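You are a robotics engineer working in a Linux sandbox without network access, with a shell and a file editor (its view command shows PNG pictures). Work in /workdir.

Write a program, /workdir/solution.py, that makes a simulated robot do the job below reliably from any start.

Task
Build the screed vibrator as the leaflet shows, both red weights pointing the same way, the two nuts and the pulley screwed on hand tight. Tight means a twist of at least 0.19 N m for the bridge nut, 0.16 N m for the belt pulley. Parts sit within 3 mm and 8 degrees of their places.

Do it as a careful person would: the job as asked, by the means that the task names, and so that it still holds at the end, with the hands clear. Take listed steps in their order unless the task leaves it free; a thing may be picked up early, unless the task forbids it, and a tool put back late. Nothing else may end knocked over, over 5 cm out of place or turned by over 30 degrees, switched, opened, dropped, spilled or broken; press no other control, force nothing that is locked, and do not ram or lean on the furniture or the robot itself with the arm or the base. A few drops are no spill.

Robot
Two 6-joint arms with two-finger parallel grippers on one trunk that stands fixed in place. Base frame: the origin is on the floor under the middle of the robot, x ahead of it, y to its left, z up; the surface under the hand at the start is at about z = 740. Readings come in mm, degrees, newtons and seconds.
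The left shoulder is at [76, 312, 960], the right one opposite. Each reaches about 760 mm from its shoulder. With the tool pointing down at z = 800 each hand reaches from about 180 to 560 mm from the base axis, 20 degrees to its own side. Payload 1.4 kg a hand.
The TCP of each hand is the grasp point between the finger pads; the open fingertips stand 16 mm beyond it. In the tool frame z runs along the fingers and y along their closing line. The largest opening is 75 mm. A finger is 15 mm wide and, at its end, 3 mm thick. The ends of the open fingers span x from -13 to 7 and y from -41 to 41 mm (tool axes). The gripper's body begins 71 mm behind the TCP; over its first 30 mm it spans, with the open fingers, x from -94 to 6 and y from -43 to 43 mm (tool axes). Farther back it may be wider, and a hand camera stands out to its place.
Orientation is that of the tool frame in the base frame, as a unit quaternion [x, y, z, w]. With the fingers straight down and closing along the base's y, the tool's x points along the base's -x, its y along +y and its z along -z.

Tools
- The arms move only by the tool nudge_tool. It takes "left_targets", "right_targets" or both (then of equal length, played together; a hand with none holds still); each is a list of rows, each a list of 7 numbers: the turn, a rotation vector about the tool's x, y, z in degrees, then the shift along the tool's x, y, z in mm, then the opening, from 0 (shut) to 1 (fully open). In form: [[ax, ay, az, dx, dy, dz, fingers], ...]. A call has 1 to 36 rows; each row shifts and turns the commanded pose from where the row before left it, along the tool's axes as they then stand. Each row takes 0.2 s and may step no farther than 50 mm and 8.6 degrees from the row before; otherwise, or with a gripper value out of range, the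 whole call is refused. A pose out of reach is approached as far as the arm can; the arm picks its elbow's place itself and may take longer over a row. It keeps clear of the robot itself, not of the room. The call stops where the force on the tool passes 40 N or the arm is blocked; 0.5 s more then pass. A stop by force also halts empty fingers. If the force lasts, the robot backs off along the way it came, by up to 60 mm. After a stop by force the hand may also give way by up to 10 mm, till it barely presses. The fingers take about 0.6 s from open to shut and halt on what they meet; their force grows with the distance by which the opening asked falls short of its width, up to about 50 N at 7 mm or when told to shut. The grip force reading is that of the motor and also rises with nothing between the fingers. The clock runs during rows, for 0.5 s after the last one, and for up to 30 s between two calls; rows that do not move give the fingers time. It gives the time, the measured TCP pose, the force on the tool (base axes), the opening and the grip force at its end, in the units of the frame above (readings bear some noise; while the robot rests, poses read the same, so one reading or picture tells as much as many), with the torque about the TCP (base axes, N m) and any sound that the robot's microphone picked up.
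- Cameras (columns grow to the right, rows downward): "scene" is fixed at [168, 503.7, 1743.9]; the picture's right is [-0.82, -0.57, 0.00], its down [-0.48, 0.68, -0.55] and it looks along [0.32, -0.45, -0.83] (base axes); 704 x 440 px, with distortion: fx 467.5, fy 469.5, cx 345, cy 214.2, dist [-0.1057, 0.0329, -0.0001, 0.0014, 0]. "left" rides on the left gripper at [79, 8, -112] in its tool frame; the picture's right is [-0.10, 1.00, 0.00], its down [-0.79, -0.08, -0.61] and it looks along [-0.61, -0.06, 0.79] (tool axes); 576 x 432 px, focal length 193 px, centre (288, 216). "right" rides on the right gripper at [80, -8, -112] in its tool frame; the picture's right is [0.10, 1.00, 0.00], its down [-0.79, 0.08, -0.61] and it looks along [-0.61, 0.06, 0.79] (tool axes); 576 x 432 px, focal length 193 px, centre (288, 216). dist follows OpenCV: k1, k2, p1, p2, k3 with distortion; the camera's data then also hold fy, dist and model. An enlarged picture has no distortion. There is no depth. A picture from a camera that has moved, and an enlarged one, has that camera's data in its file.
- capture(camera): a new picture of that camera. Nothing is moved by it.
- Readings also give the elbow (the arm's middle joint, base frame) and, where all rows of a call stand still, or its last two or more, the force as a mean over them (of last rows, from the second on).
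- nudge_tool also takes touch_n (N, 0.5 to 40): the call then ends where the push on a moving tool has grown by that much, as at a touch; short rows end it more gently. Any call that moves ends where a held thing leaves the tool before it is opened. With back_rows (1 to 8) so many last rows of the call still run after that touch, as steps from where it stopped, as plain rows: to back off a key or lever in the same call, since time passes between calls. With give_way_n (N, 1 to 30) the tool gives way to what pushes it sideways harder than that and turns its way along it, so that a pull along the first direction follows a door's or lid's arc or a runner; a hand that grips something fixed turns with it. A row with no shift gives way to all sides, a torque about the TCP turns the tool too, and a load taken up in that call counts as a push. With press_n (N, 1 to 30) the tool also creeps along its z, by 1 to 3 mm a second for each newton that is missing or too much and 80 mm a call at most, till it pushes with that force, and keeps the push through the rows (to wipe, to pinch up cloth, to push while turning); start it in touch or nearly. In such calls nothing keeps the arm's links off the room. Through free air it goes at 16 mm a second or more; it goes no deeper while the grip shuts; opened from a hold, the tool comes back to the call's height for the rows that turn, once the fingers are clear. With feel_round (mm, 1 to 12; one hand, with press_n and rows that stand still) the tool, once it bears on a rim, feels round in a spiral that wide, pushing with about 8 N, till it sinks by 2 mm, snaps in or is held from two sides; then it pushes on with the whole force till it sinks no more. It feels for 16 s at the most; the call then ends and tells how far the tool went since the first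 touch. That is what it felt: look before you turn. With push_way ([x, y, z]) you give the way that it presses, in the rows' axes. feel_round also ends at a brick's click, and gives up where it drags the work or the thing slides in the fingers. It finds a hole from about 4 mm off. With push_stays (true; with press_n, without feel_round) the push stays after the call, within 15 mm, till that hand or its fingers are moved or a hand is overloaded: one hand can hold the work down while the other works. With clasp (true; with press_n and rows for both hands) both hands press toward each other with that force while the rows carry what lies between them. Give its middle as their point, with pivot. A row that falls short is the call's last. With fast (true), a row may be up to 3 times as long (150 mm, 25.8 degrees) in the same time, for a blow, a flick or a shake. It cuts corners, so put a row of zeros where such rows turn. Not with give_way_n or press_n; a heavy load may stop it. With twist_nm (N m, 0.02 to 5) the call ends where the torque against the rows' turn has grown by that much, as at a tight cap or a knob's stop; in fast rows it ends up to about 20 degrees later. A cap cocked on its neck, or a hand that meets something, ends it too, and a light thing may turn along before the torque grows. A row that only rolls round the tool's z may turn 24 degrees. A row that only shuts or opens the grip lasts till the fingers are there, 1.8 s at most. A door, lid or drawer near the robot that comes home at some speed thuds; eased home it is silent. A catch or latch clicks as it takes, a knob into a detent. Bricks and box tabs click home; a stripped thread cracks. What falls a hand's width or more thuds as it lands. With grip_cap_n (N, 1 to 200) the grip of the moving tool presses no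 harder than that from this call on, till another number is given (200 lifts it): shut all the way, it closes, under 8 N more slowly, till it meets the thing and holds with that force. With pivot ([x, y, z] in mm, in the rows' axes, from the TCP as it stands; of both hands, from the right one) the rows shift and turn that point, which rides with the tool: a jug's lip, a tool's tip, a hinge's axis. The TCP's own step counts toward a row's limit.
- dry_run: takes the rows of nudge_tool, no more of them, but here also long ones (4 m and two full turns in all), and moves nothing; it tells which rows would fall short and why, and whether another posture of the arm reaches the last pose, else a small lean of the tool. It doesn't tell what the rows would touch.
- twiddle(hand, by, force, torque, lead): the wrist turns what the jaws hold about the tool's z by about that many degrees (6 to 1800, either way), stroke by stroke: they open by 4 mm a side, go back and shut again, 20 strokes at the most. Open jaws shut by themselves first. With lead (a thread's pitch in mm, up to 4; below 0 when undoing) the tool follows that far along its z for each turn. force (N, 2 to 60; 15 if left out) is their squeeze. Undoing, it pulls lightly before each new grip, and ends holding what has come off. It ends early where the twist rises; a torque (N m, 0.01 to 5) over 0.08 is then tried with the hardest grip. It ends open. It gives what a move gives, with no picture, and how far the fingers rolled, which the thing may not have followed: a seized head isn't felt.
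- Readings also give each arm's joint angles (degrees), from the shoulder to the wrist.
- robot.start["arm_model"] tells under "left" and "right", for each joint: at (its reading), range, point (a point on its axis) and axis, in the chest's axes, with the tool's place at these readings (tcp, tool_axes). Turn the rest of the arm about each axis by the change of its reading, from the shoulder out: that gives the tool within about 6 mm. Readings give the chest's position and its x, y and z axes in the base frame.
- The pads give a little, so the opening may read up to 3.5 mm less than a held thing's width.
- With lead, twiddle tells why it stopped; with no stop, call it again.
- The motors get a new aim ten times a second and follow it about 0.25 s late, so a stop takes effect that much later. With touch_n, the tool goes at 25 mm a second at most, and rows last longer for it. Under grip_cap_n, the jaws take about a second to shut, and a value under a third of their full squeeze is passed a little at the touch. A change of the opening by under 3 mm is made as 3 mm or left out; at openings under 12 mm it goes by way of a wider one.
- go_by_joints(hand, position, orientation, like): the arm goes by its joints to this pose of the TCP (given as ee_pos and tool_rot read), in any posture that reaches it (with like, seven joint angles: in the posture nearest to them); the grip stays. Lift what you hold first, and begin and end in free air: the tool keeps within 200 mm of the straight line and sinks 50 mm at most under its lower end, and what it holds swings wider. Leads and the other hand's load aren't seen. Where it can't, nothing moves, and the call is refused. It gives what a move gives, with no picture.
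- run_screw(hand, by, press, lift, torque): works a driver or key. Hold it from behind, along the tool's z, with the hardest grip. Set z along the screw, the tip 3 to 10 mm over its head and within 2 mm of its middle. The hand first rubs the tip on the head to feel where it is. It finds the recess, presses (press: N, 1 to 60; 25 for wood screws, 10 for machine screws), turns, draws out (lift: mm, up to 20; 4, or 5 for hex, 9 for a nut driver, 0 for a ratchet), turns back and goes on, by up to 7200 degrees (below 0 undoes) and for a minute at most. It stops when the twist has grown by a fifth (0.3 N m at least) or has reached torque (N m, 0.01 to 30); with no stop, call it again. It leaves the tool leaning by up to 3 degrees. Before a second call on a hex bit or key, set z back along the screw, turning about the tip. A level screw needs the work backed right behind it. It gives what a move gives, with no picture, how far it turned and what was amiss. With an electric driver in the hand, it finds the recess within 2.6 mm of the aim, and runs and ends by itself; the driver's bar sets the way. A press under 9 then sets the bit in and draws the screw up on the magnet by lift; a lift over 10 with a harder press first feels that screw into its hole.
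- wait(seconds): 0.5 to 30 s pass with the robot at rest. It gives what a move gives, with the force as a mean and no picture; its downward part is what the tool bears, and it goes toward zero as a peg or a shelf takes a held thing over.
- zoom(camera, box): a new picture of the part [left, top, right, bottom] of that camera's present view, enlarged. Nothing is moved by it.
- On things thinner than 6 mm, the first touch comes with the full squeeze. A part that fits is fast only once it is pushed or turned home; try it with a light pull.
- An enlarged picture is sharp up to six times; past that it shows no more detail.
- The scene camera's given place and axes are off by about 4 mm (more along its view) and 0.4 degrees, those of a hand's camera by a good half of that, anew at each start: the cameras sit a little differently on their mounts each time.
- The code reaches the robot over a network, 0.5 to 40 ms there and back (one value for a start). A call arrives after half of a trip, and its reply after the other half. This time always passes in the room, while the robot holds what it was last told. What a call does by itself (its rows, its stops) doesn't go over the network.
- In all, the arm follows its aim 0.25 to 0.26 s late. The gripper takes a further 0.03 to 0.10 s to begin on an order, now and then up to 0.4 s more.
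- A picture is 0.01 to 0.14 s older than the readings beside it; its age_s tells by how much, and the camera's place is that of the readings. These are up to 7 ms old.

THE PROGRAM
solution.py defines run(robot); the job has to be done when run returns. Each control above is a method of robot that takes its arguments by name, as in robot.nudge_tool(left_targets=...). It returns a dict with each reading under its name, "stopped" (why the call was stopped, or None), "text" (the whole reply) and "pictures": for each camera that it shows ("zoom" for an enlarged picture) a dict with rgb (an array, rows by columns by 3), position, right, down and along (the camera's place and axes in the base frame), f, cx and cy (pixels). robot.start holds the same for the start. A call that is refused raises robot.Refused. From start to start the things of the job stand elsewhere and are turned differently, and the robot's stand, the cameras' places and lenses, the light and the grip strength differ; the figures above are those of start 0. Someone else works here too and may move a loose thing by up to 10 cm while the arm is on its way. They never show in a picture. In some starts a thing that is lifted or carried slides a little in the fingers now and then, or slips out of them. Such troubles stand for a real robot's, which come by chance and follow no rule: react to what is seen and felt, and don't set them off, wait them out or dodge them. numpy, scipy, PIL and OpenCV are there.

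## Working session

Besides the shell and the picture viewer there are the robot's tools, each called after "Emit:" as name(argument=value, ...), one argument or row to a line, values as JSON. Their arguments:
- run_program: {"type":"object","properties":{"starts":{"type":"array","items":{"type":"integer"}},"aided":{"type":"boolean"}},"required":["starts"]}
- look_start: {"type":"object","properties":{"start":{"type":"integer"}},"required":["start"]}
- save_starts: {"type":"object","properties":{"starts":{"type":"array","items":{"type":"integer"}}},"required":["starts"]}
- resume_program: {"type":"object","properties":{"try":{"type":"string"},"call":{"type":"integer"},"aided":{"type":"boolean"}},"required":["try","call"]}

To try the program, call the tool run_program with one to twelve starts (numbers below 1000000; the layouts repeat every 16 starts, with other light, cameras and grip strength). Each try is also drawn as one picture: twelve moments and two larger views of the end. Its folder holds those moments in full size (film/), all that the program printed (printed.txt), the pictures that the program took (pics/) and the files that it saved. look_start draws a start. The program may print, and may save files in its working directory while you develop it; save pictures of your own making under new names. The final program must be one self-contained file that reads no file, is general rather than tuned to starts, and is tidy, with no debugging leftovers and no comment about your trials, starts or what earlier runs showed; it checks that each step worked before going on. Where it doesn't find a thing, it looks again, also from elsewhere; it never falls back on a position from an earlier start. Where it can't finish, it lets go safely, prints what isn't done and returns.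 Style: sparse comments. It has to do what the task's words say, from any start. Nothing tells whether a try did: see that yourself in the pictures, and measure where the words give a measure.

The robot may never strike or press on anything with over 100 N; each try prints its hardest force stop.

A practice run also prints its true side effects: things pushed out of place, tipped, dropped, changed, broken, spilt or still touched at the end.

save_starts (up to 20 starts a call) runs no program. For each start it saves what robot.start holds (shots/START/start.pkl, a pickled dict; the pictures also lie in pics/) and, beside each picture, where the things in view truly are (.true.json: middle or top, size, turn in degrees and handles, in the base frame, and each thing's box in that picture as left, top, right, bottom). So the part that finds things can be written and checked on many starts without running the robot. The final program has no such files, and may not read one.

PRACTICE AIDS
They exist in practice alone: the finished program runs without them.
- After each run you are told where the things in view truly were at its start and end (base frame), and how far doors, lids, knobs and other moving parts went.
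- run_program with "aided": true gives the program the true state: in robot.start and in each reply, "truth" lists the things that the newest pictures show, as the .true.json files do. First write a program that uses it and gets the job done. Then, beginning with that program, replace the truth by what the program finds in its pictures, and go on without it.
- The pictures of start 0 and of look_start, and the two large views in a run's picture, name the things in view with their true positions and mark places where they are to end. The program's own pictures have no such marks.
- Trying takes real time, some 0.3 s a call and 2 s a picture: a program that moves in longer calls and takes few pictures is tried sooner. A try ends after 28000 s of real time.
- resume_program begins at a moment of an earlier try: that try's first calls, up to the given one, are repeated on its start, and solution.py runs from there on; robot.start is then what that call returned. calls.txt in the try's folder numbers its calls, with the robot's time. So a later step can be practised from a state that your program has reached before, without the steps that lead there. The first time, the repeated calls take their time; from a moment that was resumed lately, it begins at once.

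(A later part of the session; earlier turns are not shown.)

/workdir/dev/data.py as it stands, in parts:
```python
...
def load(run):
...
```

```bash
cd /workdir && cat dev/kin.py dev/explib.py dev/vis.py
```

```text
import numpy as np
from scipy.spatial.transform import Rotation as Rot
SIDE={'left':1,'right':-1}
def rx(d):
    c,s=np.cos(np.radians(d)),np.sin(np.radians(d)); return np.array([[1,0,0],[0,c,-s],[0,s,c]])
def ry(d):
    c,s=np.cos(np.radians(d)),np.sin(np.radians(d)); return np.array([[c,0,s],[0,1,0],[-s,0,c]])
def rz(d):
    c,s=np.cos(np.radians(d)),np.sin(np.radians(d)); return np.array([[c,-s,0],[s,c,0],[0,0,1]])
def frame(R=np.eye(3),p=(0,0,0)):
    T=np.eye(4);T[:3,:3]=R;T[:3,3]=p;return T
def inv(T): return frame(T[:3,:3].T,-T[:3,:3].T@T[:3,3])
def rotvec(R): return Rot.from_matrix(R[:3,:3]).as_rotvec(degrees=True)
def rot(v): return Rot.from_rotvec(v,degrees=True).as_matrix()
def links(h,a):
    T1=frame(rz(a[0]),(60,300*SIDE[h],960))
    T2=T1@frame(ry(a[1]),(20,0,0)); T3=T2@frame(ry(a[2]),(0,0,264)); T4=T3@frame(ry(a[3]),(-60,0,245))
    T5=T4@frame(rx(a[4]),(0,0,74)); T6=T5@frame(rz(a[5]))
    return T1,T2,T3,T4,T5,T6,T6@frame(p=(44,0,166.4))
def fk(h,a): return links(h,a)[-1]
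def limits(h):
    return np.array([(-173,148) if h=='left' else (-148,173),(-88,118),(2,175),(-88,88),(-88,88),(-118,118)],float)
def ik(h,T):
    w=T[:3,3]-44*T[:3,0]-166.4*T[:3,2]-(60,300*SIDE[h],960)
    a1=np.degrees(np.arctan2(w[1],w[0]))
    ph,a5,a6=Rot.from_matrix(rz(-a1)@T[:3,:3]).as_euler('YXZ',degrees=True); ph%=360
    r=np.hypot(w[0],w[1])-20-74*np.sin(np.radians(ph)); z=w[2]-74*np.cos(np.radians(ph))
    L=np.hypot(60,245); c=(r*r+z*z-264**2-L*L)/(2*264*L)
    if abs(c)>1: return None
    e=np.arccos(c); a2=np.degrees(np.arctan2(r,z)-np.arctan2(L*np.sin(e),264+L*np.cos(e)))
    a3=np.degrees(e+np.arctan2(60,245))
    return np.array([a1,a2,a3,ph-a2-a3,a5,a6])
def ok(h,a,m=2): return a is not None and (a>limits(h)[:,0]+m).all() and (a<limits(h)[:,1]-m).all()
def joints(r,h):
    q=r[h+'_joint angles'];s=-SIDE[h]
    return np.array([s*q[0],q[1],q[3],q[4],s*(q[5]-90),s*q[6]])
def tcp(r,h): return frame(Rot.from_quat(r[h+'_tool_rot']).as_matrix(),r[h+'_ee_pos'])
def tool(p,head,tilt,roll=0): return frame(rz(head)@ry(180-tilt)@rx(roll),p)
def rows_of(T0,Ts,g):
    out=[]
    for T in Ts:
        D=inv(T0)@T; out.append([float(x) for x in (*rotvec(D),*D[:3,3],g)]); T0=T
    return out
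def jpath(h,a0,a1,step=35,turn=7):
    for n in range(1,200):
        Ts=[fk(h,a0+(a1-a0)*i/n) for i in range(n+1)]
        r=np.array(rows_of(Ts[0],Ts[1:],0))
        if np.linalg.norm(r[:,:3],axis=1).max()<turn and np.linalg.norm(r[:,3:6],axis=1).max()<step: return Ts[1:]
class Arm:
    def __init__(s,R,h):
        s.R=R;s.h=h;s.cmd=tcp(R.start,h);s.g=1
    def play(s,Ts,**k):
        for i in range(0,len(Ts),36):
            r=s.R.nudge_tool(**{s.h+'_targets':rows_of(s.cmd,Ts[i:i+36],s.g)},**k)
            s.cmd=Ts[i:i+36][-1]
            ex=[l for l in r['text'].split('\n') if not l.startswith(('left_','right_','chest','clock')) and 'joints allow' not in l]
            if ex: print('   ',ex)
            if r['stopped'] or 'out of reach' in r['text']:
                s.cmd=tcp(r,s.h); break
        return r
    def go(s,T,**k):
        a=ik(s.h,T); assert ok(s.h,a,0),a
        return s.play(jpath(s.h,ik(s.h,s.cmd),a),**k)
    def line(s,T,step=10,**k):
        D=inv(s.cmd)@T; v=rotvec(D); n=int(max(1,np.ceil(np.linalg.norm(D[:3,3])/step),np.ceil(np.linalg.norm(v)/7)))
        return s.play([s.cmd@frame(rot(v*i/n),D[:3,3]*i/n) for i in range(1,n+1)],**k)
    def now(s): return tcp(s.R.last,s.h)
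    def look(s,P,size):
        T=s.now(); sd=SIDE[s.h]
        C=T@frame(np.array([[-.1*sd,1,0],[-.79,-.08*sd,-.61],[-.61,-.06*sd,.79]]).T,(79.5,8*sd,-112))
        X=inv(C)@np.r_[P,1]; u=288+193.4*X[0]/X[2]; v=216+193.4*X[1]/X[2]; w=min(280,max(48,193.4*size/X[2])); hh=w*.75
        u=np.clip(u,w,576-w);v=np.clip(v,hh,432-hh)
        return s.R.zoom(camera=s.h,box=[int(u-w),int(v-hh),int(u+w),int(v+hh)])
import numpy as np, pickle, os, time
from scipy.spatial.transform import Rotation as Rot
np.set_printoptions(precision=2,suppress=True,linewidth=160)
LOG=[]
class Rec:
    def __init__(s,robot):
        s.r=robot; s.start=robot.start; s.Refused=robot.Refused; s.last=dict(robot.start)
        LOG.append(('start',{},s.strip(robot.start)))
    def strip(s,r):
        d={k:v for k,v in r.items() if k!='pictures'}
        d['pictures']={a:{c:x for c,x in b.items() if c!='rgb'} for a,b in r.get('pictures',{}).items()}
        return d
    def __getattr__(s,n):
        f=getattr(s.r,n)
        def g(**k):
            t=time.time(); r=f(**k); d=s.strip(r); d['real']=time.time()-t
            LOG.append((n,k,d))
            if 'left_ee_pos' in r or 'right_ee_pos' in r: s.last.update(r)
            return r
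        return g
    def save(s):
        pickle.dump(LOG,open('log.pkl','wb'))
def pose(r,h):
    return np.array(r[h+'_ee_pos'],float),Rot.from_quat(r[h+'_tool_rot'])
def down(yaw,pitch=0,roll=0):
    return Rot.from_euler('z',yaw,degrees=True)*Rot.from_quat([0,1,0,0])*Rot.from_euler('yx',[pitch,roll],degrees=True)
def rows_between(p0,R0,p1,R1,g,step=30,turn=6,nmin=1):
    rv=(R0.inv()*R1).as_rotvec(degrees=True)
    n=int(max(nmin,np.ceil(np.linalg.norm(p1-p0)/step),np.ceil(np.linalg.norm(rv)/turn)))
    rows=[];R=R0
    for i in range(n):
        rows.append([*(rv/n),*R.inv().apply((p1-p0)/n),g]); R=R*Rot.from_rotvec(rv/n,degrees=True)
    return [[float(x) for x in r] for r in rows]
import numpy as np, cv2
from kin import *

def circle(r,n=48):
    a=np.arange(n)*2*np.pi/n
    return r*np.c_[np.cos(a),np.sin(a)]
def hexagon(flats,turn=0):
    return circle(flats/np.sqrt(3),6)@rz(turn)[:2,:2].T
def rounded(hx,hy,r):
    a=np.radians(np.arange(0,91,22.5)); arc=r*np.c_[np.cos(a),np.sin(a)]+(hx-r,hy-r)
    return np.vstack([arc,arc[::-1]*(-1,1),-arc,arc[::-1]*(1,-1)])

class Outline:
    def __init__(s,o):
        s.radius=float(o) if np.isscalar(o) else None
        s.xy=circle(o) if s.radius else np.array(o,float)
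        if not s.radius:
            d=s.along(400)[0]; s.ang=np.arctan2(d[:,1],d[:,0]); s.rad=np.hypot(*d.T)
            k=np.argsort(s.ang); s.ang,s.rad=s.ang[k],s.rad[k]
    def along(s,n):
        if s.radius:
            c=circle(1,n); return s.radius*c,c[:,::-1]*(-1,1)
        e=np.roll(s.xy,-1,0)-s.xy; L=np.hypot(*e.T); c=np.r_[0,np.cumsum(L)]
        t=(np.arange(n)+.5)/n*c[-1]; i=np.searchsorted(c,t)-1
        return s.xy[i]+e[i]*((t-c[i])/L[i])[:,None],e[i]/L[i,None]
    def depth(s,x,y):
        return (s.radius or np.interp(np.arctan2(y,x),s.ang,s.rad))-np.hypot(x,y)
    def length(s): return np.hypot(*(np.roll(s.xy,-1,0)-s.xy).T).sum()

class Solid:
    """Upright prism with an optional bore; edges: t(op), b(ottom), s(ides), i(nner top), j (inner bottom)."""
    def __init__(s,outline,z0,z1,bore=None,at=(0,0),edges='tbsij',step=2.,counts=None):
        s.out=Outline(outline); s.bore=None if bore is None else Outline(bore)
        s.z0,s.z1,s.at,s.edges=z0,z1,np.array(at,float),edges
        s.counts=counts or [max(12,int(s.out.length()/step)),max(12,int(s.bore.length()/step)) if s.bore else 0,max(2,int((z1-z0)/step))]
        P,D=[np.zeros((0,3))],[np.zeros((0,3))]
        for key,o,z,n in (('t',s.out,z1,0),('b',s.out,z0,0),('i',s.bore,z1,1),('j',s.bore,z0,1)):
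            if key in edges and o:
                p,d=o.along(s.counts[n]); P.append(np.c_[p+s.at,np.full(len(p),z)]); D.append(np.c_[d,np.zeros(len(p))])
        s.P,s.D=np.vstack(P),np.vstack(D)
    def samples(s,eye):
        if 's' not in s.edges: return s.P,s.D
        e=eye[:2]-s.at; b=np.arctan2(e[1],e[0])
        if s.out.radius:
            w=np.arccos(min(1,s.out.radius/np.hypot(*e))); xy=s.out.radius*np.array([[np.cos(b+k*w),np.sin(b+k*w)] for k in (-1,1)])
        elif len(s.out.xy)==6: xy=s.out.xy
        else:
            v=s.out.xy-e; ang=np.arctan2(v@(-e[1],e[0]),-v@e); xy=s.out.xy[[ang.argmin(),ang.argmax()]]
        n=s.counts[2]; z=s.z0+(np.arange(n)+.5)/n*(s.z1-s.z0)
        P=np.c_[np.repeat(xy+s.at,n,0),np.tile(z,len(xy))]
        return np.vstack([s.P,P]),np.vstack([s.D,np.tile((0,0,1.),(len(P),1))])
    def hides(s,P,eye):
        V=eye-P; vz=np.where(abs(V[:,2])<1e-6,1e-6,V[:,2])
        ta,tb=(s.z0+.15-P[:,2])/vz,(s.z1-.15-P[:,2])/vz
        t0,t1=np.clip(np.minimum(ta,tb),0,1),np.clip(np.maximum(ta,tb),0,1)
        q=P[:,:2]-s.at; v2=(V[:,:2]**2).sum(1)+1e-9; tm=-(q*V[:,:2]).sum(1)/v2
        half=np.sqrt(np.maximum(0,(s.out.xy**2).sum(1).max()-((q+tm[:,None]*V[:,:2])**2).sum(1))/v2)
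        t0,t1=np.maximum(t0,tm-half),np.minimum(t1,tm+half)
        k=np.flatnonzero(t1>t0); out=np.zeros(len(P),bool)
        if len(k):
            t=t0[k,None]+(t1-t0)[k,None]*np.linspace(0,1,9)
            x,y=q[k,:1]+t*V[k,:1],q[k,1:2]+t*V[k,1:2]
            inside=s.out.depth(x,y)>.25
            if s.bore: inside&=s.bore.depth(x,y)<-.25
            out[k]=inside.any(1)
        return out

def apply(T,P): return P@T[:3,:3].T+T[:3,3]
def all_samples(shape,eye):
    P,D=zip(*(s.samples(eye) for s in shape)); return np.vstack(P),np.vstack(D)
def hidden(shape,P,eye):
    return np.any([s.hides(P,eye) for s in shape],0)

class View:
    def __init__(s,pic):
        s.rgb=pic['rgb']; s.f,s.c=pic['f'],np.array([pic['cx'],pic['cy']])-.5
        R=np.array([pic['right'],pic['down'],pic['along']],float).T
        s.told=frame(Rot.from_matrix(R).as_matrix(),pic['position']); s.T=s.told
        s.img=cv2.GaussianBlur(np.sqrt(s.rgb.astype(np.float32)+8)*16,(0,0),.8)
        s.size=np.array(s.rgb.shape[1::-1]); s.blockers=[]
    def pixels(s,X): return s.f*X[...,:2]/np.maximum(X[...,2:],1e-3)+s.c
    def inside(s,uv,m=3): return ((uv>m)&(uv<s.size-1-m)).all(-1)
    def sample(s,uv,img=None):
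        uv=uv.astype(np.float32)
        return cv2.remap(s.img if img is None else img,uv[...,0],uv[...,1],cv2.INTER_LINEAR,borderMode=cv2.BORDER_REPLICATE)
    def edges(s,shape,T,others=()):
        """Visible edge samples of a shape at pose T (camera frame): points, pixels, pixel normals."""
        eye=inv(T)[:3,3]; P,D=all_samples(shape,eye); X=apply(T,P); uv=s.pixels(X)
        keep=(X[:,2]>20)&s.inside(uv)&~hidden(shape,P,eye)
        for sh,To in (*others,*s.blockers):
            keep&=~hidden(sh,apply(inv(To),X),inv(To)[:3,3])
        d=s.pixels(X+.2*D@T[:3,:3].T)-uv; L=np.hypot(*d.T); keep&=L>.04*s.f/X[:,2]
        s.keep=keep
        return P[keep],uv[keep],(d[:,::-1]*(1,-1))[keep]/L[keep,None]
    def profiles(s,uv,n,reach):
        k=np.arange(-reach-1,reach+1.1,.5); t=n[:,::-1]*(1,-1)
        line=uv[:,None]+k[:,None]*n[:,None]
        p=sum(s.sample(line+o*t[:,None]) for o in (-1.5,0,1.5))/3
        return k[1:-1],np.linalg.norm(p[:,2:]-p[:,:-2],axis=2)
    def match(s,uv,n,sigma):
        """Offset along each normal to the likeliest edge, and its weight."""
        k,g=s.profiles(uv,n,int(2.5*sigma+1))
        a,b,c=g[:,:-2],g[:,1:-1],g[:,2:]; peak=(b>=a)&(b>c)
        at=k[1:-1]+.25*(a-c)/np.minimum(a-2*b+c,-1e-6)
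        w=peak*b*b/(b*b+100)*np.exp(-.5*(np.where(peak,at,0)/sigma)**2)
        i=w.argmax(1); j=np.arange(len(i))
        return np.where(peak[j,i],at[j,i],0),w[j,i]

def refine(view,shape,T,prior=None,sigmas=(6,4,3,2,1.5,1,1),others=()):
    """Edge fit of the pose T (camera frame); prior: (pose, 6 sigmas in the shape's axes, degrees and mm)."""
    for sigma in sigmas:
        P,uv,n=view.edges(shape,T,others)
        if len(P)<10: return T,0.,np.eye(6)*1e6
        d,w=view.match(uv,n,sigma)
        X=apply(T,P); g=np.c_[n,-(n*X[:,:2]).sum(1)/X[:,2]]*view.f/X[:,2:]@T[:3,:3]
        J=np.c_[np.radians(np.cross(P,g)),g]; x=np.zeros(6)
        H0,b0=np.eye(6)*1e-3,np.zeros(6)
        if prior:
            E=inv(T)@prior[0]; H0=np.diag(1/np.square(prior[1])); b0=H0@np.r_[rotvec(E),E[:3,3]]
        for _ in range(4):
            u=w/(1+((d-J@x)/(.5*sigma))**2)/(1+sigma)**2
            H=J.T@(J*u[:,None])+H0; x=np.linalg.solve(H,J.T@(u*d)+b0)
        T=T@frame(rot(x[:3]),x[3:])
    return T,float(np.mean(np.minimum(1,2*w)*(abs(d-J@x)<1))),np.linalg.inv(H)

def draw(view,shape,T,im=None,scale=2,others=(),col=None):
    if im is None: im=cv2.resize(view.rgb,None,fx=scale,fy=scale,interpolation=cv2.INTER_CUBIC)
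    P,uv,n=view.edges(shape,T,others)
    if len(P):
        d,w=view.match(uv,n,1.)
        for p,q in zip((uv+.5)*scale-.5,w): cv2.circle(im,tuple(np.round(p*16).astype(int)),14,col or ((0,255,0) if q>.3 else (255,0,255)),-1,cv2.LINE_AA,4)
    return im

def flatten(view,F,half,res):
    """The picture resampled onto the xy plane of frame F (camera frame), as a field of doubled edge angles."""
    ax=np.arange(-int(half/res),int(half/res)+1)*res
    X=F[:3,3]+ax[None,:,None]*F[:3,0]+ax[:,None,None]*F[:3,1]
    uv=view.pixels(X); ok=view.inside(uv,1)&(X[...,2]>20)
    px=res*view.f/np.linalg.norm(F[:3,3])
    img=view.sample(uv,cv2.GaussianBlur(view.img,(0,0),.45*px) if px>1.5 else None)
    gx,gy=(cv2.Sobel(img,cv2.CV_32F,*d,scale=.125) for d in ((1,0),(0,1)))
    xx,yy,xy=(gx*gx).sum(2),(gy*gy).sum(2),(gx*gy).sum(2)
    field=np.dstack([xx-yy,2*xy])*(ok/(xx+yy+150))[...,None]
    return cv2.GaussianBlur(field.astype(np.float32),(0,0),.8)
def stamp(xy,d,res,n):
    t=np.zeros((2*n+1,2*n+1,2),np.float32); a=2*np.arctan2(d[:,1],d[:,0])
    ij=np.clip(np.round(xy/res).astype(int)+n,0,2*n)
    np.add.at(t,(ij[:,1],ij[:,0]),-np.c_[np.cos(a),np.sin(a)]/len(a))
    return t
def search(view,shape,T,top,radius,yaws=(0,),res=.7,others=(),count=3):
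    """Best poses near T (camera frame), by sliding the shape's edges over the plane at its height top."""
    eye=inv(T)[:3,3]; flat=lambda P:(eye+(P-eye)*((top-eye[2])/np.minimum(P[:,2]-eye[2],-1))[:,None])[:,:2]
    sets=[]
    for yaw in yaws:
        Y=frame(rz(yaw)); P,_,_=view.edges(shape,T@Y,others)
        if len(P)>=10:
            D=all_samples(shape,inv(T@Y)[:3,3])[1][view.keep]; xy=flat(apply(Y,P))
            sets.append((Y,xy,flat(apply(Y,P+.1*D))-xy))
    if not sets: return []
    n=int(min(150,max(abs(xy).max() for _,xy,_ in sets))/res)+1
    field=flatten(view,T@frame(p=(0,0,top)),n*res+radius,res); found=[]
    for Y,xy,d in sets:
        score=cv2.matchTemplate(field,stamp(xy,d,res,n),cv2.TM_CCORR); m=(len(score)-1)/2
        for _ in range(count):
            i,j=np.unravel_index(score.argmax(),score.shape)
            found.append((float(score[i,j]),T@frame(p=((j-m)*res,(i-m)*res,0))@Y))
            cv2.circle(score,(int(j),int(i)),int(2.5/res),-1,-1)
    return sorted(found,key=lambda f:-f[0])[:count]

from scipy.spatial import ConvexHull
class Wire:
    def __init__(s,points,counts):
        p=np.array(points,float); e=np.diff(p,axis=0)
        s.P=np.vstack([a+d*((np.arange(n)[:,None]+.5)/n) for a,d,n in zip(p,e,counts)])
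        s.D=np.repeat(e/np.linalg.norm(e,axis=1)[:,None],counts,0)
    def samples(s,eye): return s.P,s.D
    def hides(s,P,eye): return np.zeros(len(P),bool)
```

```bash
cd /workdir && cat dev/fitbase.py dev/fitparts.py dev/cal0.py dev/fing1.py dev/data.py mont.py; cat shots/0/pics/000_scene.true.json | head -c 2500; ls shots/0 shots/0/pics runs/005_start0 runs/005_start0/pics | head -100
```

```text
import sys;sys.path.insert(0,'/workdir/dev');sys.path.insert(0,'/workdir')
from data import *
from mont import mont
np.set_printoptions(precision=2,suppress=True,linewidth=160)
G=dict(hx=50,hy=98,cr=8,th=10,wx=35,wy=82,wr=12,wh=1.5,so=27,si=20.5,sh=12,sb=10.5,sf=5,py=72,pr=12.5,pz=90,tr=8,tz=120,tc=6.5,fr=15.5)
CN=None
def base(G):
    g=type('g',(),G);S=[]
    def add(*a,**k): S.append(Solid(*a,**k,counts=CN[len(S)] if CN else None))
    add(rounded(g.hx,g.hy,g.cr),0,g.th,edges='tb',step=4)
    for i in (-1,1):
        for j in (-1,1): add(g.wr,g.th,g.th+g.wh,at=(i*g.wx,j*g.wy),edges='t',step=3)
        add(g.pr,g.th+6,g.pz,at=(0,i*g.py),edges='ts',step=3)
        add(g.fr,g.th,g.th+1,at=(0,i*g.py),edges='b',step=4)
        add(g.tr,g.pz,g.tz-1.5,at=(0,i*g.py),edges='bs')
        add(g.tc,g.tz-1.5,g.tz,at=(0,i*g.py),edges='t')
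    add(g.so,g.th,g.th+g.sh,bore=g.si,edges='tbi',step=3)
    add(g.si,g.th,g.th+g.sf,bore=g.sb,edges='ti',step=3)
    return S
CN=[s.counts for s in base(G)]
def coarse(v,S,T):
    hsv=cv2.cvtColor(v.rgb,cv2.COLOR_RGB2HSV); m=((hsv[...,1]>185)&(hsv[...,0]>12)&(hsv[...,0]<35)).astype(np.float32)
    m=cv2.GaussianBlur(m,(0,0),3)
    gx,gy=np.meshgrid(np.arange(-70,71,6.),np.arange(-120,121,6.)); P=np.c_[gx.ravel(),gy.ravel(),np.full(gx.size,10.)]
    P=np.vstack([P]+[[(x,y*72,z) for x in range(-24,25,6) for y in (-1,1) for z in range(20,90,6)]])
    from scipy.optimize import minimize
    eye=inv(T)[:3,3]; ins=((abs(P[:,0])<50)&(abs(P[:,1])<98)&(P[:,2]==10))|hidden(S,P,eye)|((P[:,2]>10)&(abs(P[:,0])<12.5))
    sg=np.where(ins,1.,-1)
    def cost(x):
        uv=v.pixels(apply(frame(rot(x[:3]),x[3:]*3)@T,P)); return -(sg*(v.sample(uv[None],m)[0]*2-1)*v.inside(uv)).sum()/len(P)+1e-4*x@x
    best=min((np.array([a,b,c,0,0,0.]) for a in range(-8,9,2) for b in range(-8,9,2) for c in (-4,0,4)),key=cost)
    x=minimize(cost,best,method='Powell',options=dict(maxiter=4,xtol=.05)).x
    return frame(rot(x[:3]),x[3:]*3)@T
def bundle(V,mk,G,free,n=4,sig=(3,2,1.5,1),others=lambda v:()):
    for it in range(n):
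        S=mk(G); Ss=[mk({**G,k:G[k]+.05}) for k in free]; H=np.eye(len(free))*.5;b=np.zeros(len(free))
        for v in V:
            v.M,v.q,_=refine(v,S,v.M,sigmas=sig[it:it+1]*2,prior=getattr(v,'prior',None),others=others(v))
            P,uv,nn=v.edges(S,v.M,others(v)); d,w=v.match(uv,nn,sig[it]); w=w/(1+(d/sig[it])**2); T=v.M; eye=inv(T)[:3,3]
            X=apply(T,P); g=np.c_[nn,-(nn*X[:,:2]).sum(1)/X[:,2]]*v.f/X[:,2:]@T[:3,:3]; J=np.c_[np.radians(np.cross(P,g)),g]
            K=np.array([((all_samples(s,eye)[0][v.keep]-P)*g).sum(1)/.05 for s in Ss]).T
            H0=np.diag(1/np.square(v.prior[1]))*4 if getattr(v,'prior',None) else np.eye(6)*1e-3
            A=np.linalg.inv(J.T@(J*w[:,None])+H0); B=K.T@(J*w[:,None])
            H+=K.T@(K*w[:,None])-B@A@B.T; b+=K.T@(w*d)-B@A@(J.T@(w*d))
        for k,x in zip(free,np.linalg.solve(H,b)): G[k]=round(float(G[k]+x),2)
    print(G,np.round(np.mean([v.q for v in V]),2))
if __name__=='__main__':
    V=[v for v in load(4) if v.kind=='zoom']; S=base(G); B=frame(p=(502,47,740))
    for v in V:
        v.M,v.q,_=refine(v,S,coarse(v,S,inv(v.told)@B),sigmas=(8,6,6,4,4,3,3,2,2))
    print(np.array([v.q for v in V]))
    for _ in range(3): bundle(V,base,G,[k for k in G if k!='py'])
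    print(np.array([v.q for v in V]))
    mont([draw(v,base(G),v.M,scale=1.5) for v in V[1:44:11]],'/workdir/v/a.png',2)
    pickle.dump([(v.hand,v.r,v.told,v.M,v.q) for v in V],open('/workdir/v/cal4.pkl','wb'))
import sys;sys.path.insert(0,'/workdir/dev');sys.path.insert(0,'/workdir')
from fitbase import *
import cal0
def maker(fn,G):
    cn=[]
    def mk(G):
        S=[]
        def add(*a,**k): S.append(Solid(*a,**k,counts=cn[len(S)] if cn else None))
        fn(type('g',(),G),add); return S
    cn+= [s.counts for s in mk(G)]
    return mk
def bearing(g,add):
    add(20,0,g.h-g.c,bore=g.b,edges='t',step=2); add(g.r1,g.h-g.c,g.h,bore=g.r2,edges='ti',step=1.5); add(g.b2,g.h-g.c,g.h,bore=g.b,edges='t',step=1.5)
def shaft(g,add):
    add(8.45,0,g.z1,edges=''); add(15,g.z1,g.z2,edges='tb',step=1.5); add(hexagon(g.af),g.z2,g.z3,edges='tbs',step=1.5); add(g.r,g.z3,g.z4,edges='tbs',step=1.5); add(g.rt,g.z4,101,edges='bs',step=1.5); add(g.rc,101,102,edges='t',step=1.2)
def spacer(g,add): add(16,0,g.h,bore=g.b,edges='tbsj',step=1.5); add(g.o2,g.h,13,bore=g.b2,edges='i',step=1.5)
def nut(g,add): add(hexagon(24,30),0,g.h,bore=g.b,edges='ti',step=1)
def weight(g,add):
    a=np.radians(np.linspace(g.a,180-g.a,7)); w=np.arcsin(24/g.R); b=np.linspace(-w,w,9)
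    add(np.vstack([[(24,-g.k)],g.r*np.c_[np.cos(a),np.sin(a)],[(-24,-g.k)],g.R*np.c_[np.sin(b),-np.cos(b)]]),0,g.h,bore=hexagon(g.af),step=1.5)
def bridge(g,add):
    a=np.radians(np.arange(0,91,30))
    add(g.R,0,g.h,bore=g.b,edges='tbi'); 
    for s in (-1,1):
        arc=g.c*np.c_[np.cos(a),np.sin(a)]+(g.L-72-g.c,g.w-g.c); o=np.vstack([arc,[(-72+18,g.w),(-72+18,-g.w)],arc[::-1]*(1,-1)])
        add(o*s,0,g.h,bore=g.e,at=(72*s,0),edges='tbi')
    add(g.b+1,g.p,g.h,bore=g.b,edges='j')
def pulley(g,add):
    add(28,0,g.f,edges='tbs'); add(18,g.f,g.h-g.f,edges=''); add(28,g.h-g.f,g.h,bore=g.r1,edges='tbsi'); add(g.r1,g.h-g.f,g.h-3,edges='');add(g.r2,g.h-3,g.h,bore=g.b,edges='ti',step=1.5)
J=[(bearing,dict(h=12,c=.8,b=8.7,r1=17,r2=11.2,b2=9.3),(527,433,740),0,12,['b','r1','r2','b2','c']),
   (shaft,dict(z1=12,z2=16,af=19,z3=65,r=8.4,z4=87,rt=6,rc=4.6),(502,280,740),-90,16,None),
   (spacer,dict(h=12.3,b=11.4,o2=15.3,b2=12),(337,166,740),0,13,None),
   (nut,dict(h=13,b=8),(421,115,740),77,13,['b']),
   (weight,dict(a=35,r=18,k=12,R=52,h=18,af=19.8),(417,-161,740),69,18,None),
   (bridge,dict(R=27,h=14,b=13,c=12,L=88,w=16,e=8.5,p=8),(572,-321,740),118,14,None),
   (pulley,dict(f=3,h=20,r1=22,r2=11,b=6),(401,-424,740),0,20,None)]
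V=load(5); ims=[]
for k,(fn,G,p,yaw,top,free) in enumerate(J):
    mk=maker(fn,G); W=V[6*k:6*k+6]
    for v in W:
        v.T=cal0.cam(cal0.CAL,v.hand,v.r,v.told); T=inv(v.T)@frame(rz(yaw),p)
        c=search(v,mk(G),T,top,15,yaws=(0,30) if fn is shaft else (0,)); v.prior=(c[0][1],[1,1,5,9,9,4])
        v.M=max((refine(v,mk(G),t,(t,v.prior[1])) for _,t in c),key=lambda r:r[1])[0]
    for _ in range(2): bundle(W,mk,G,free or list(G))
    print(fn.__name__,np.array([[v.q,*(v.T@v.M)[:3,3],*rotvec(v.T@v.M@frame(rz(-yaw)))] for v in W]),sep='\n')
    ims+=[draw(v,mk(G),v.M,scale=1.5)[50:600,130:730] for v in W[:2]]
mont(ims[:4]+ims[4:10:2]+ims[10:14:2],'/workdir/v/a.png',3)
import sys;sys.path.insert(0,'/workdir/dev');sys.path.insert(0,'/workdir')
from data import *
from scipy.optimize import least_squares
np.set_printoptions(precision=2,suppress=True,linewidth=170)
D=[d for d in pickle.load(open('/workdir/v/cal4.pkl','rb')) if d[4]>.75]
X0={}
for h in SIDE:
    Xm=np.mean([(inv(tcp(d[1],h))@d[2]) for d in D if d[0]==h],0); X0[h]=frame(Rot.from_matrix(Xm[:3,:3]).as_matrix(),Xm[:3,3])
def cam(x,h,r,told):
    o=x[3:15] if h=='left' else x[15:27]; a=joints(r,h)
    return fk(h,a+o[:6])@inv(fk(h,a))@told@inv(X0[h])@X0[h]@frame(rot(o[6:9]),o[9:])
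def res(x):
    B=frame(rz(x[2]),(502+x[0],47+x[1],740)); o=[]
    for h,r,told,M,q in D:
        e=inv(cam(x,h,r,told))@B@inv(M); o.append(np.r_[rotvec(e)/.15,e[:3,3]/1.])
    return np.r_[np.ravel(o),x[3:]/np.tile([2]*6+[.25]*3+[2]*3,2)]
s=least_squares(res,np.zeros(27)); CAL=s.x
if __name__=='__main__':
    print(s.x[:3],s.x[3:15],s.x[15:],s.fun[:6*len(D)].reshape(-1,6).std(0),sep='\n'); print(X0)
    from mont import mont
    V=load(5)
    for v in V[:42]: v.T=cam(CAL,v.hand,v.r,v.told)
    def plane(v,o,ex,ey,w,h,res=.1):
        a,b=np.meshgrid(np.arange(-w,w,res),np.arange(-h,h,res)); P=np.array(o)+a[...,None]*ex+b[...,None]*ey
        im=v.sample(v.pixels(apply(inv(v.T),P)),v.rgb)
        for k in range(-100,101,10):
            cv2.line(im,(int((k+w)/res),0),(int((k+w)/res),im.shape[0]),(0,255,255) if k else (255,255,255),1); cv2.line(im,(0,int((k+h)/res)),(im.shape[1],int((k+h)/res)),(0,255,255) if k else (255,255,255),1)
        return im
    ims=[]
    for i in (25,26): ims.append(plane(V[i],(433,-167,758),rz(69)[:,0],-rz(69)[:,1],45,50))
    e=V[7].T[:3,3]-(502,280,0); e[2]=0;e/=np.linalg.norm(e)
    ims.append(plane(V[6],(502,280,790),np.cross((0,0,1),e),np.array([0,0,-1.]),30,60,.12))
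    mont(ims,'/workdir/v/a.png',3,.7)
    mont([plane(V[30],(572,-321,754),rz(118)[:,0],-rz(118)[:,1],100,35,.125)],'/workdir/v/b.png',1)
import sys;sys.path.insert(0,'/workdir/dev');sys.path.insert(0,'/workdir')
from fitbase import *
import cal0
G=dict(ax=8.6,az=12.6,t=2.7,kx=8.5,ky=7.3,kz=-14,oy=22,bx=-1,cx=-36,g=0)
def fingers(G,w):
    g=type('g',(),G);S=[]
    for s in (-1,1):
        y=lambda d:s*(w/2+g.g+d)
        S.append(Wire([(g.kx,y(g.oy),-38),(g.kx,y(g.ky),g.kz),(g.ax,y(g.t),g.az),(g.ax,y(0),g.az),(g.bx,y(0),g.az),(g.cx,y(0),-31)],[16,16,6,6,30]))
    return S
V=load(5)[42:45]; X=cal0.X0['right']; T=inv(X)@frame(p=(0,1.7,0)); ws=[75,53,24]
for it in range(12):
    free=[k for k in G if k not in('ax','az','kx')]; H=np.eye(len(free)+3)*.05;b=np.zeros(len(free)+3)
    for v,w in zip(V,ws):
        S=fingers(G,w);P,uv,n=v.edges(S,T); d,wt=v.match(uv,n,max(1,5-it*.5)); Xc=apply(T,P); g=np.c_[n,-(n*Xc[:,:2]).sum(1)/Xc[:,2]]*v.f/Xc[:,2:]@T[:3,:3]
        wt=wt/(1+(d/max(1,5-it*.5))**2)
        K=np.c_[np.array([((all_samples(fingers({**G,k:G[k]+.05},w),0)[0][v.keep]-P)*g).sum(1)/.05 for k in free]).T,g]
        H+=K.T@(K*wt[:,None]);b+=K.T@(wt*d)
    x=np.linalg.solve(H,b); T=T@frame(p=x[-3:])
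    for k,dx in zip(free,x): G[k]=round(float(G[k]+dx),2)
print(G,(X@T)[:3,3])
ims=[draw(v,fingers(G,w),T,scale=1.3) for v,w in zip(V[::2],ws[::2])]
out=[]
for s in range(16):
    d=pickle.load(open(f'/workdir/shots/{s}/start.pkl','rb'))
    for h in SIDE:
        v=View(d['pictures'][h]); Xn=inv(tcp(d,h))@v.told; T0=inv(Xn)
        best=max((refine(v,fingers(G,75),T0@frame(p=(a,b,c)),(T0,[.1,.1,.1,5,5,5]),sigmas=(4,3,2,2,1.5,1,1)) for a,b,c in [(0,0,0),(3,0,0),(-3,0,0),(0,3,0),(0,-3,0),(-3,0,5)]),key=lambda r:r[1])
        out.append([s,SIDE[h],*Xn[:3,3],*(Xn@best[0])[:3,3],best[1]])
out=np.array(out);print(out[:8]);ok_=out[:,-1]>.6
print(ok_.sum(),out[ok_&(out[:,1]>0)].mean(0),out[ok_&(out[:,1]<0)].mean(0),out[ok_].std(0),sep='\n')
mont(ims,'/workdir/v/a.png',2)
import pickle,json,glob,os,numpy as np
from PIL import Image
from vis import *
def load(run):
    d=glob.glob(f'/workdir/runs/{run:03d}_*')[0]
    L=pickle.load(open(d+'/log.pkl','rb')); files=sorted(f for f in glob.glob(d+'/pics/*.png') if not os.path.basename(f).startswith('000'))
    files.sort(key=lambda f:int(os.path.basename(f).split('_')[0]))
    out=[];last=dict(L[0][2]);k=0
    for i,(n,a,r) in enumerate(L[1:],1):
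        if 'left_ee_pos' in r: last=r
        for cam,p in r['pictures'].items():
            p=dict(p);p['rgb']=np.array(Image.open(files[k]).convert('RGB'));v=View(p);v.file=files[k];k+=1
            v.hand=a['camera'];v.r=last;v.call=i;v.truth=r.get('truth');v.kind=n;out.append(v)
    return out
import sys
from PIL import Image
def mont(files,out,cols=2,scale=1.0):
    ims=[Image.open(f).convert('RGB') if isinstance(f,str) else Image.fromarray(f) for f in files]
    w=max(i.width for i in ims);h=max(i.height for i in ims)
    w=int(w*scale);h=int(h*scale)
    rows=(len(ims)+cols-1)//cols
    M=Image.new('RGB',(w*cols,h*rows))
    for k,i in enumerate(ims):
        if scale!=1: i=i.resize((int(i.width*scale),int(i.height*scale)),Image.LANCZOS)
        M.paste(i,((k%cols)*w,(k//cols)*h))
    M.save(out)
if __name__=='__main__':
    mont(sys.argv[4:],sys.argv[1],int(sys.argv[2]),float(sys.argv[3]))
{"time_s": 0.0, "things": [{"name": "sealed bearing", "centre": [527.0, 433.0, 746.0], "size": [40.0, 40.0, 12.0], "yaw": -153.0, "tilt": 0, "foot_top_z": [740.0, 752.0], "box": [223, 363, 244, 383]}, {"name": "vibrator shaft", "centre": [502.0, 280.0, 791.0], "size": [30.0, 30.0, 102.0], "yaw": -90.0, "tilt": 0, "foot_top_z": [740.0, 842.0], "box": [278, 304, 293, 329]}, {"name": "eccentric weight", "centre": [395.0, 4.0, 749.0], "size": [48.0, 70.0, 18.0], "yaw": -145.0, "tilt": 0, "foot_top_z": [740.0, 758.0], "box": [383, 244, 404, 273]}, {"name": "brass spacer", "centre": [337.0, 166.0, 746.0], "size": [32.0, 32.0, 13.0], "yaw": -17.0, "tilt": 0, "foot_top_z": [740.0, 753.0], "box": [369, 317, 384, 332]}, {"name": "eccentric weight", "centre": [433.0, -167.0, 749.0], "size": [48.0, 70.0, 18.0], "yaw": 69.0, "tilt": 0, "foot_top_z": [740.0, 758.0], "box": [402, 189, 427, 215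]}, {"name": "sealed bearing", "centre": [712.0, 381.0, 746.0], "size": [40.0, 40.0, 12.0], "yaw": 69.0, "tilt": 0, "foot_top_z": [740.0, 752.0], "box": [181, 298, 200, 316]}, {"name": "bearing bridge", "centre": [572.0, -321.0, 747.0], "size": [176.0, 54.0, 14.0], "yaw": 118.0, "tilt": 0, "foot_top_z": [740.0, 754.0], "box": [391, 121, 410, 171]}, {"name": "bridge nut", "centre": [421.0, 115.0, 746.0], "size": [24.0, 28.0, 13.0], "yaw": 77.0, "tilt": 0, "foot_top_z": [740.0, 753.0], "box": [352, 281, 364, 294]}, {"name": "bridge nut", "centre": [514.0, 329.0, 746.0], "size": [24.0, 28.0, 13.0], "yaw": 152.0, "tilt": 0, "foot_top_z": [740.0, 753.0], "box": [263, 330, 275, 344]}, {"name": "belt pulley", "centre": [401.0, -424.0, 750.0], "size": [56.0, 56.0, 20.0], "yaw": -50.0, "tilt": 0, "foot_top_z": [740.0, 760.0]}]}runs/005_start0:
calls.txt
film
film.png
log.pkl
pics
printed.txt
solution.py

runs/005_start0/pics:
000_left.json
000_left.png
000_right.json
000_right.png
000_scene.json
000_scene.png
003_zoom.json
003_zoom.png
007_zoom.json
007_zoom.png
011_zoom.json
011_zoom.png
014_zoom.json
014_zoom.png
018_zoom.json
018_zoom.png
021_zoom.json
021_zoom.png
025_zoom.json
025_zoom.png
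029_zoom.json
029_zoom.png
033_zoom.json
033_zoom.png
036_zoom.json
036_zoom.png
040_zoom.json
040_zoom.png
043_zoom.json
043_zoom.png
047_zoom.json
047_zoom.png
050_zoom.json
050_zoom.png
054_zoom.json
054_zoom.png
057_zoom.json
057_zoom.png
061_zoom.json
061_zoom.png
065_zoom.json
065_zoom.png
068_zoom.json
068_zoom.png
072_zoom.json
072_zoom.png
075_zoom.json
075_zoom.png
079_zoom.json
079_zoom.png
082_zoom.json
082_zoom.png
086_zoom.json
086_zoom.png
092_zoom.json
092_zoom.png
096_zoom.json
096_zoom.png
099_zoom.json
099_zoom.png
103_zoom.json
103_zoom.png
106_zoom.json
106_zoom.png
109_zoom.json
109_zoom.png
113_zoom.json
113_zoom.png
116_zoom.json
116_zoom.png
120_zoom.json
120_zoom.png
123_zoom.json
123_zoom.png
127_zoom.json
127_zoom.png
130_zoom.json
130_zoom.png
134_zoom.json
134_zoom.png
137_zoom.json
137_zoom.png
141_zoom.json
141_zoom.png
144_zoom.json
144_zoom.png
147_zoom.json
147_zoom.png
151_zoom.json
151_zoom.png
```

View /workdir/start0/pics/000_scene.png

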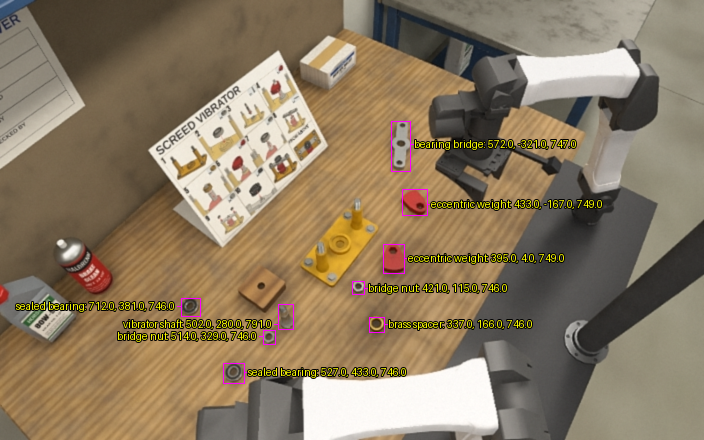

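View /workdir/start0/pics/000_right.png

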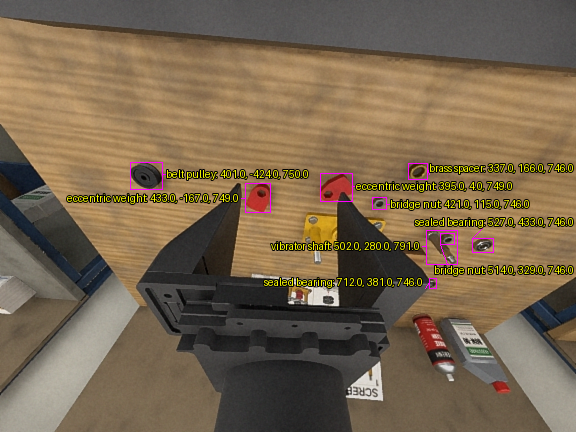

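```bash
cd /workdir && python3 mont.py v/a.png 4 0.62 $(for i in $(seq 0 15); do echo shots/$i/pics/000_scene.png; done) && python3 - <<'E'
import pickle,json,numpy as np
d=pickle.load(open('shots/0/start.pkl','rb'))
print({k:v for k,v in d.items() if k not in('pictures','text','arm_model')})
print({k:v for k,v in d['pictures']['left'].items() if k!='rgb'})
for s in range(16):
    T={}
    for c in ('scene','left','right'):
        for t in json.load(open(f'shots/{s}/pics/000_{c}.true.json'))['things']:
            T[(t['name'],tuple(t['centre']))]=t
    print(s,' '.join(f"{n.split()[-1][:3]}({c[0]:.0f},{c[1]:.0f}|{np.hypot(c[0]-60,c[1]-300):.0f},{np.hypot(c[0]-60,c[1]+300):.0f})" for (n,c) in sorted(T)))
E
```

```text
{'stopped': None, 'clock': 0.0, 'left_ee_pos': [243.4, 484.9, 1008.3], 'left_tool_rot': [-0.001, 1.0, 0.009, 0.001], 'left_ft_force': [0.1, 0.0, -0.4], 'left_torque': [-0.01, -0.01, -0.02], 'left_opening': 75.0, 'left_gripper_force': 0.0, 'left_joint angles': [-38.7, 4.1, 0.0, 93.9, 81.2, 90.8, -38.6], 'left_elbow': [90.1, 323.9, 1223.0], 'right_ee_pos': [258.4, -89.0, 1028.7], 'right_tool_rot': [-0.001, 1.0, 0.002, 0.003], 'right_ft_force': [-0.2, 0.9, 0.7], 'right_torque': [-0.01, -0.01, -0.03], 'right_opening': 75.0, 'right_gripper_force': 0.2, 'right_joint angles': [41.1, 11.6, 0.0, 80.6, 87.5, 90.0, 40.9], 'right_elbow': [114.9, -252.1, 1219.1], 'chest position': [0.0, 0.0, 960.0], 'chest axes': [[1.0, -0.0004, 0.0], [0.0004, 1.0, 0.0], [0.0, 0.0, 1.0]]}
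{'position': array([ 163.8,  489.8, 1120. ]), 'right': array([0.096 , 0.9952, 0.0193]), 'down': array([ 0.7861, -0.0877,  0.6119]), 'along': array([ 0.6107, -0.0436, -0.7907]), 'f': 193.4, 'cx': 288.0, 'cy': 216.0, 'age_s': 0.07}
0 bri(572,-321|805,512) pul(401,-424|800,363) spa(337,166|308,542) nut(421,115|406,550) nut(514,329|455,776) wei(395,4|447,452) wei(433,-167|598,396) bea(527,433|486,869) bea(712,381|657,943) sha(502,280|442,729)
1 bri(580,-544|991,574) pul(421,-316|714,361) spa(692,-26|711,689) nut(502,338|444,776) nut(559,395|508,856) wei(468,-70|551,468) wei(542,-315|781,482) bea(368,-189|578,327) bea(544,69|536,609) sha(500,295|440,740)
2 bri(663,105|634,726) pul(458,79|455,550) spa(416,344|359,736) nut(355,538|379,888) nut(618,530|604,1000) wei(437,-261|676,379) wei(603,-108|679,576) bea(271,606|372,930) bea(487,550|495,951) blo(600,450|560,924) sha(565,128|533,662)
3 bri(452,-513|903,446) pul(373,-131|533,356) spa(396,86|398,512) nut(560,295|500,777) nut(729,232|672,855) wei(471,-343|763,413) wei(563,-239|737,507) bea(508,151|472,636) bea(634,-69|682,619) sha(444,-145|588,414)
4 bri(560,-299|780,500) pul(475,-94|572,463) spa(462,392|412,800) nut(367,271|308,648) nut(420,145|392,572) wei(394,1|448,450) wei(657,-5|670,666) bea(497,176|454,646) bea(598,382|544,869) sha(681,179|633,784)
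5 bri(527,394|476,836) pul(707,101|677,761) spa(267,662|417,984) nut(71,790|490,1090) nut(279,423|251,755) wei(293,258|237,605) wei(503,183|458,655) bea(283,842|586,1164) bea(326,330|268,684) blo(318,601|396,937) sha(141,747|454,1050)
6 bri(671,-362|901,614) pul(418,-514|889,417) spa(368,-1|431,429) nut(458,151|425,602) nut(528,19|546,566) wei(382,-125|533,366) wei(472,-258|694,414) bea(368,191|327,580) bea(450,312|390,726) sha(420,-145|572,392)
7 bri(684,-259|838,625) pul(467,-338|757,409) spa(502,175|459,649) nut(398,334|340,718) nut(490,281|430,723) wei(327,-126|503,319) wei(524,-93|608,508) bea(417,105|407,540) bea(546,501|526,937) sha(407,263|349,661)
8 bri(597,-154|703,556) pul(414,-350|740,358) spa(521,143|487,639) nut(393,56|413,487) nut(405,349|348,735) wei(325,-32|425,377) wei(425,-67|518,433) bea(526,279|466,743) bea(619,83|600,678) sha(459,431|420,833)
9 bri(671,-350|892,613) pul(541,-519|950,529) spa(346,289|286,655) nut(412,98|406,531) nut(443,176|403,611) wei(369,-232|615,316) wei(569,-250|749,511) bea(483,30|502,536) bea(624,329|565,845) sha(600,-133|692,565)
10 bri(468,-473|874,443) pul(106,-575|876,279) spa(489,-184|647,444) nut(518,-30|565,532) nut(526,42|533,578) wei(153,-470|776,194) wei(266,-646|968,403) bea(240,-420|742,216) bea(694,41|685,720) sha(406,-220|625,355)
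11 bri(583,-354|837,526) pul(372,-232|617,319) spa(484,532|483,934) nut(563,492|538,938) nut(749,374|693,964) wei(405,113|392,538) wei(539,-109|630,516) bea(304,154|284,515) bea(481,403|433,819) sha(410,239|355,643)
12 bri(509,-227|692,455) pul(549,-325|794,490) spa(582,258|524,764) nut(372,261|314,642) nut(481,262|423,702) wei(301,-119|483,301) wei(500,88|488,587) bea(379,55|402,477) bea(506,362|450,798) sha(614,397|562,890)
13 bri(539,-236|719,483) pul(603,-395|882,551) spa(597,64|587,649) nut(587,244|530,757) nut(763,328|704,943) wei(378,-127|532,362) wei(393,-275|664,334) bea(383,136|362,543) bea(437,60|447,521) sha(672,280|612,843)
14 bri(641,-91|700,617) pul(522,-249|718,465) spa(449,82|446,545) nut(509,259|451,717) nut(545,452|508,895) wei(269,-48|406,327) wei(389,-260|649,331) bea(421,21|456,483) bea(482,367|427,789) sha(456,237|401,667)
15 bri(575,422|529,887) pul(687,102|658,745) spa(39,542|243,842) nut(389,528|400,891) nut(471,535|473,931) wei(421,133|398,564) wei(613,162|570,721) bea(159,460|188,766) bea(372,308|312,683) blo(283,636|403,962) sha(486,400|438,819)
```

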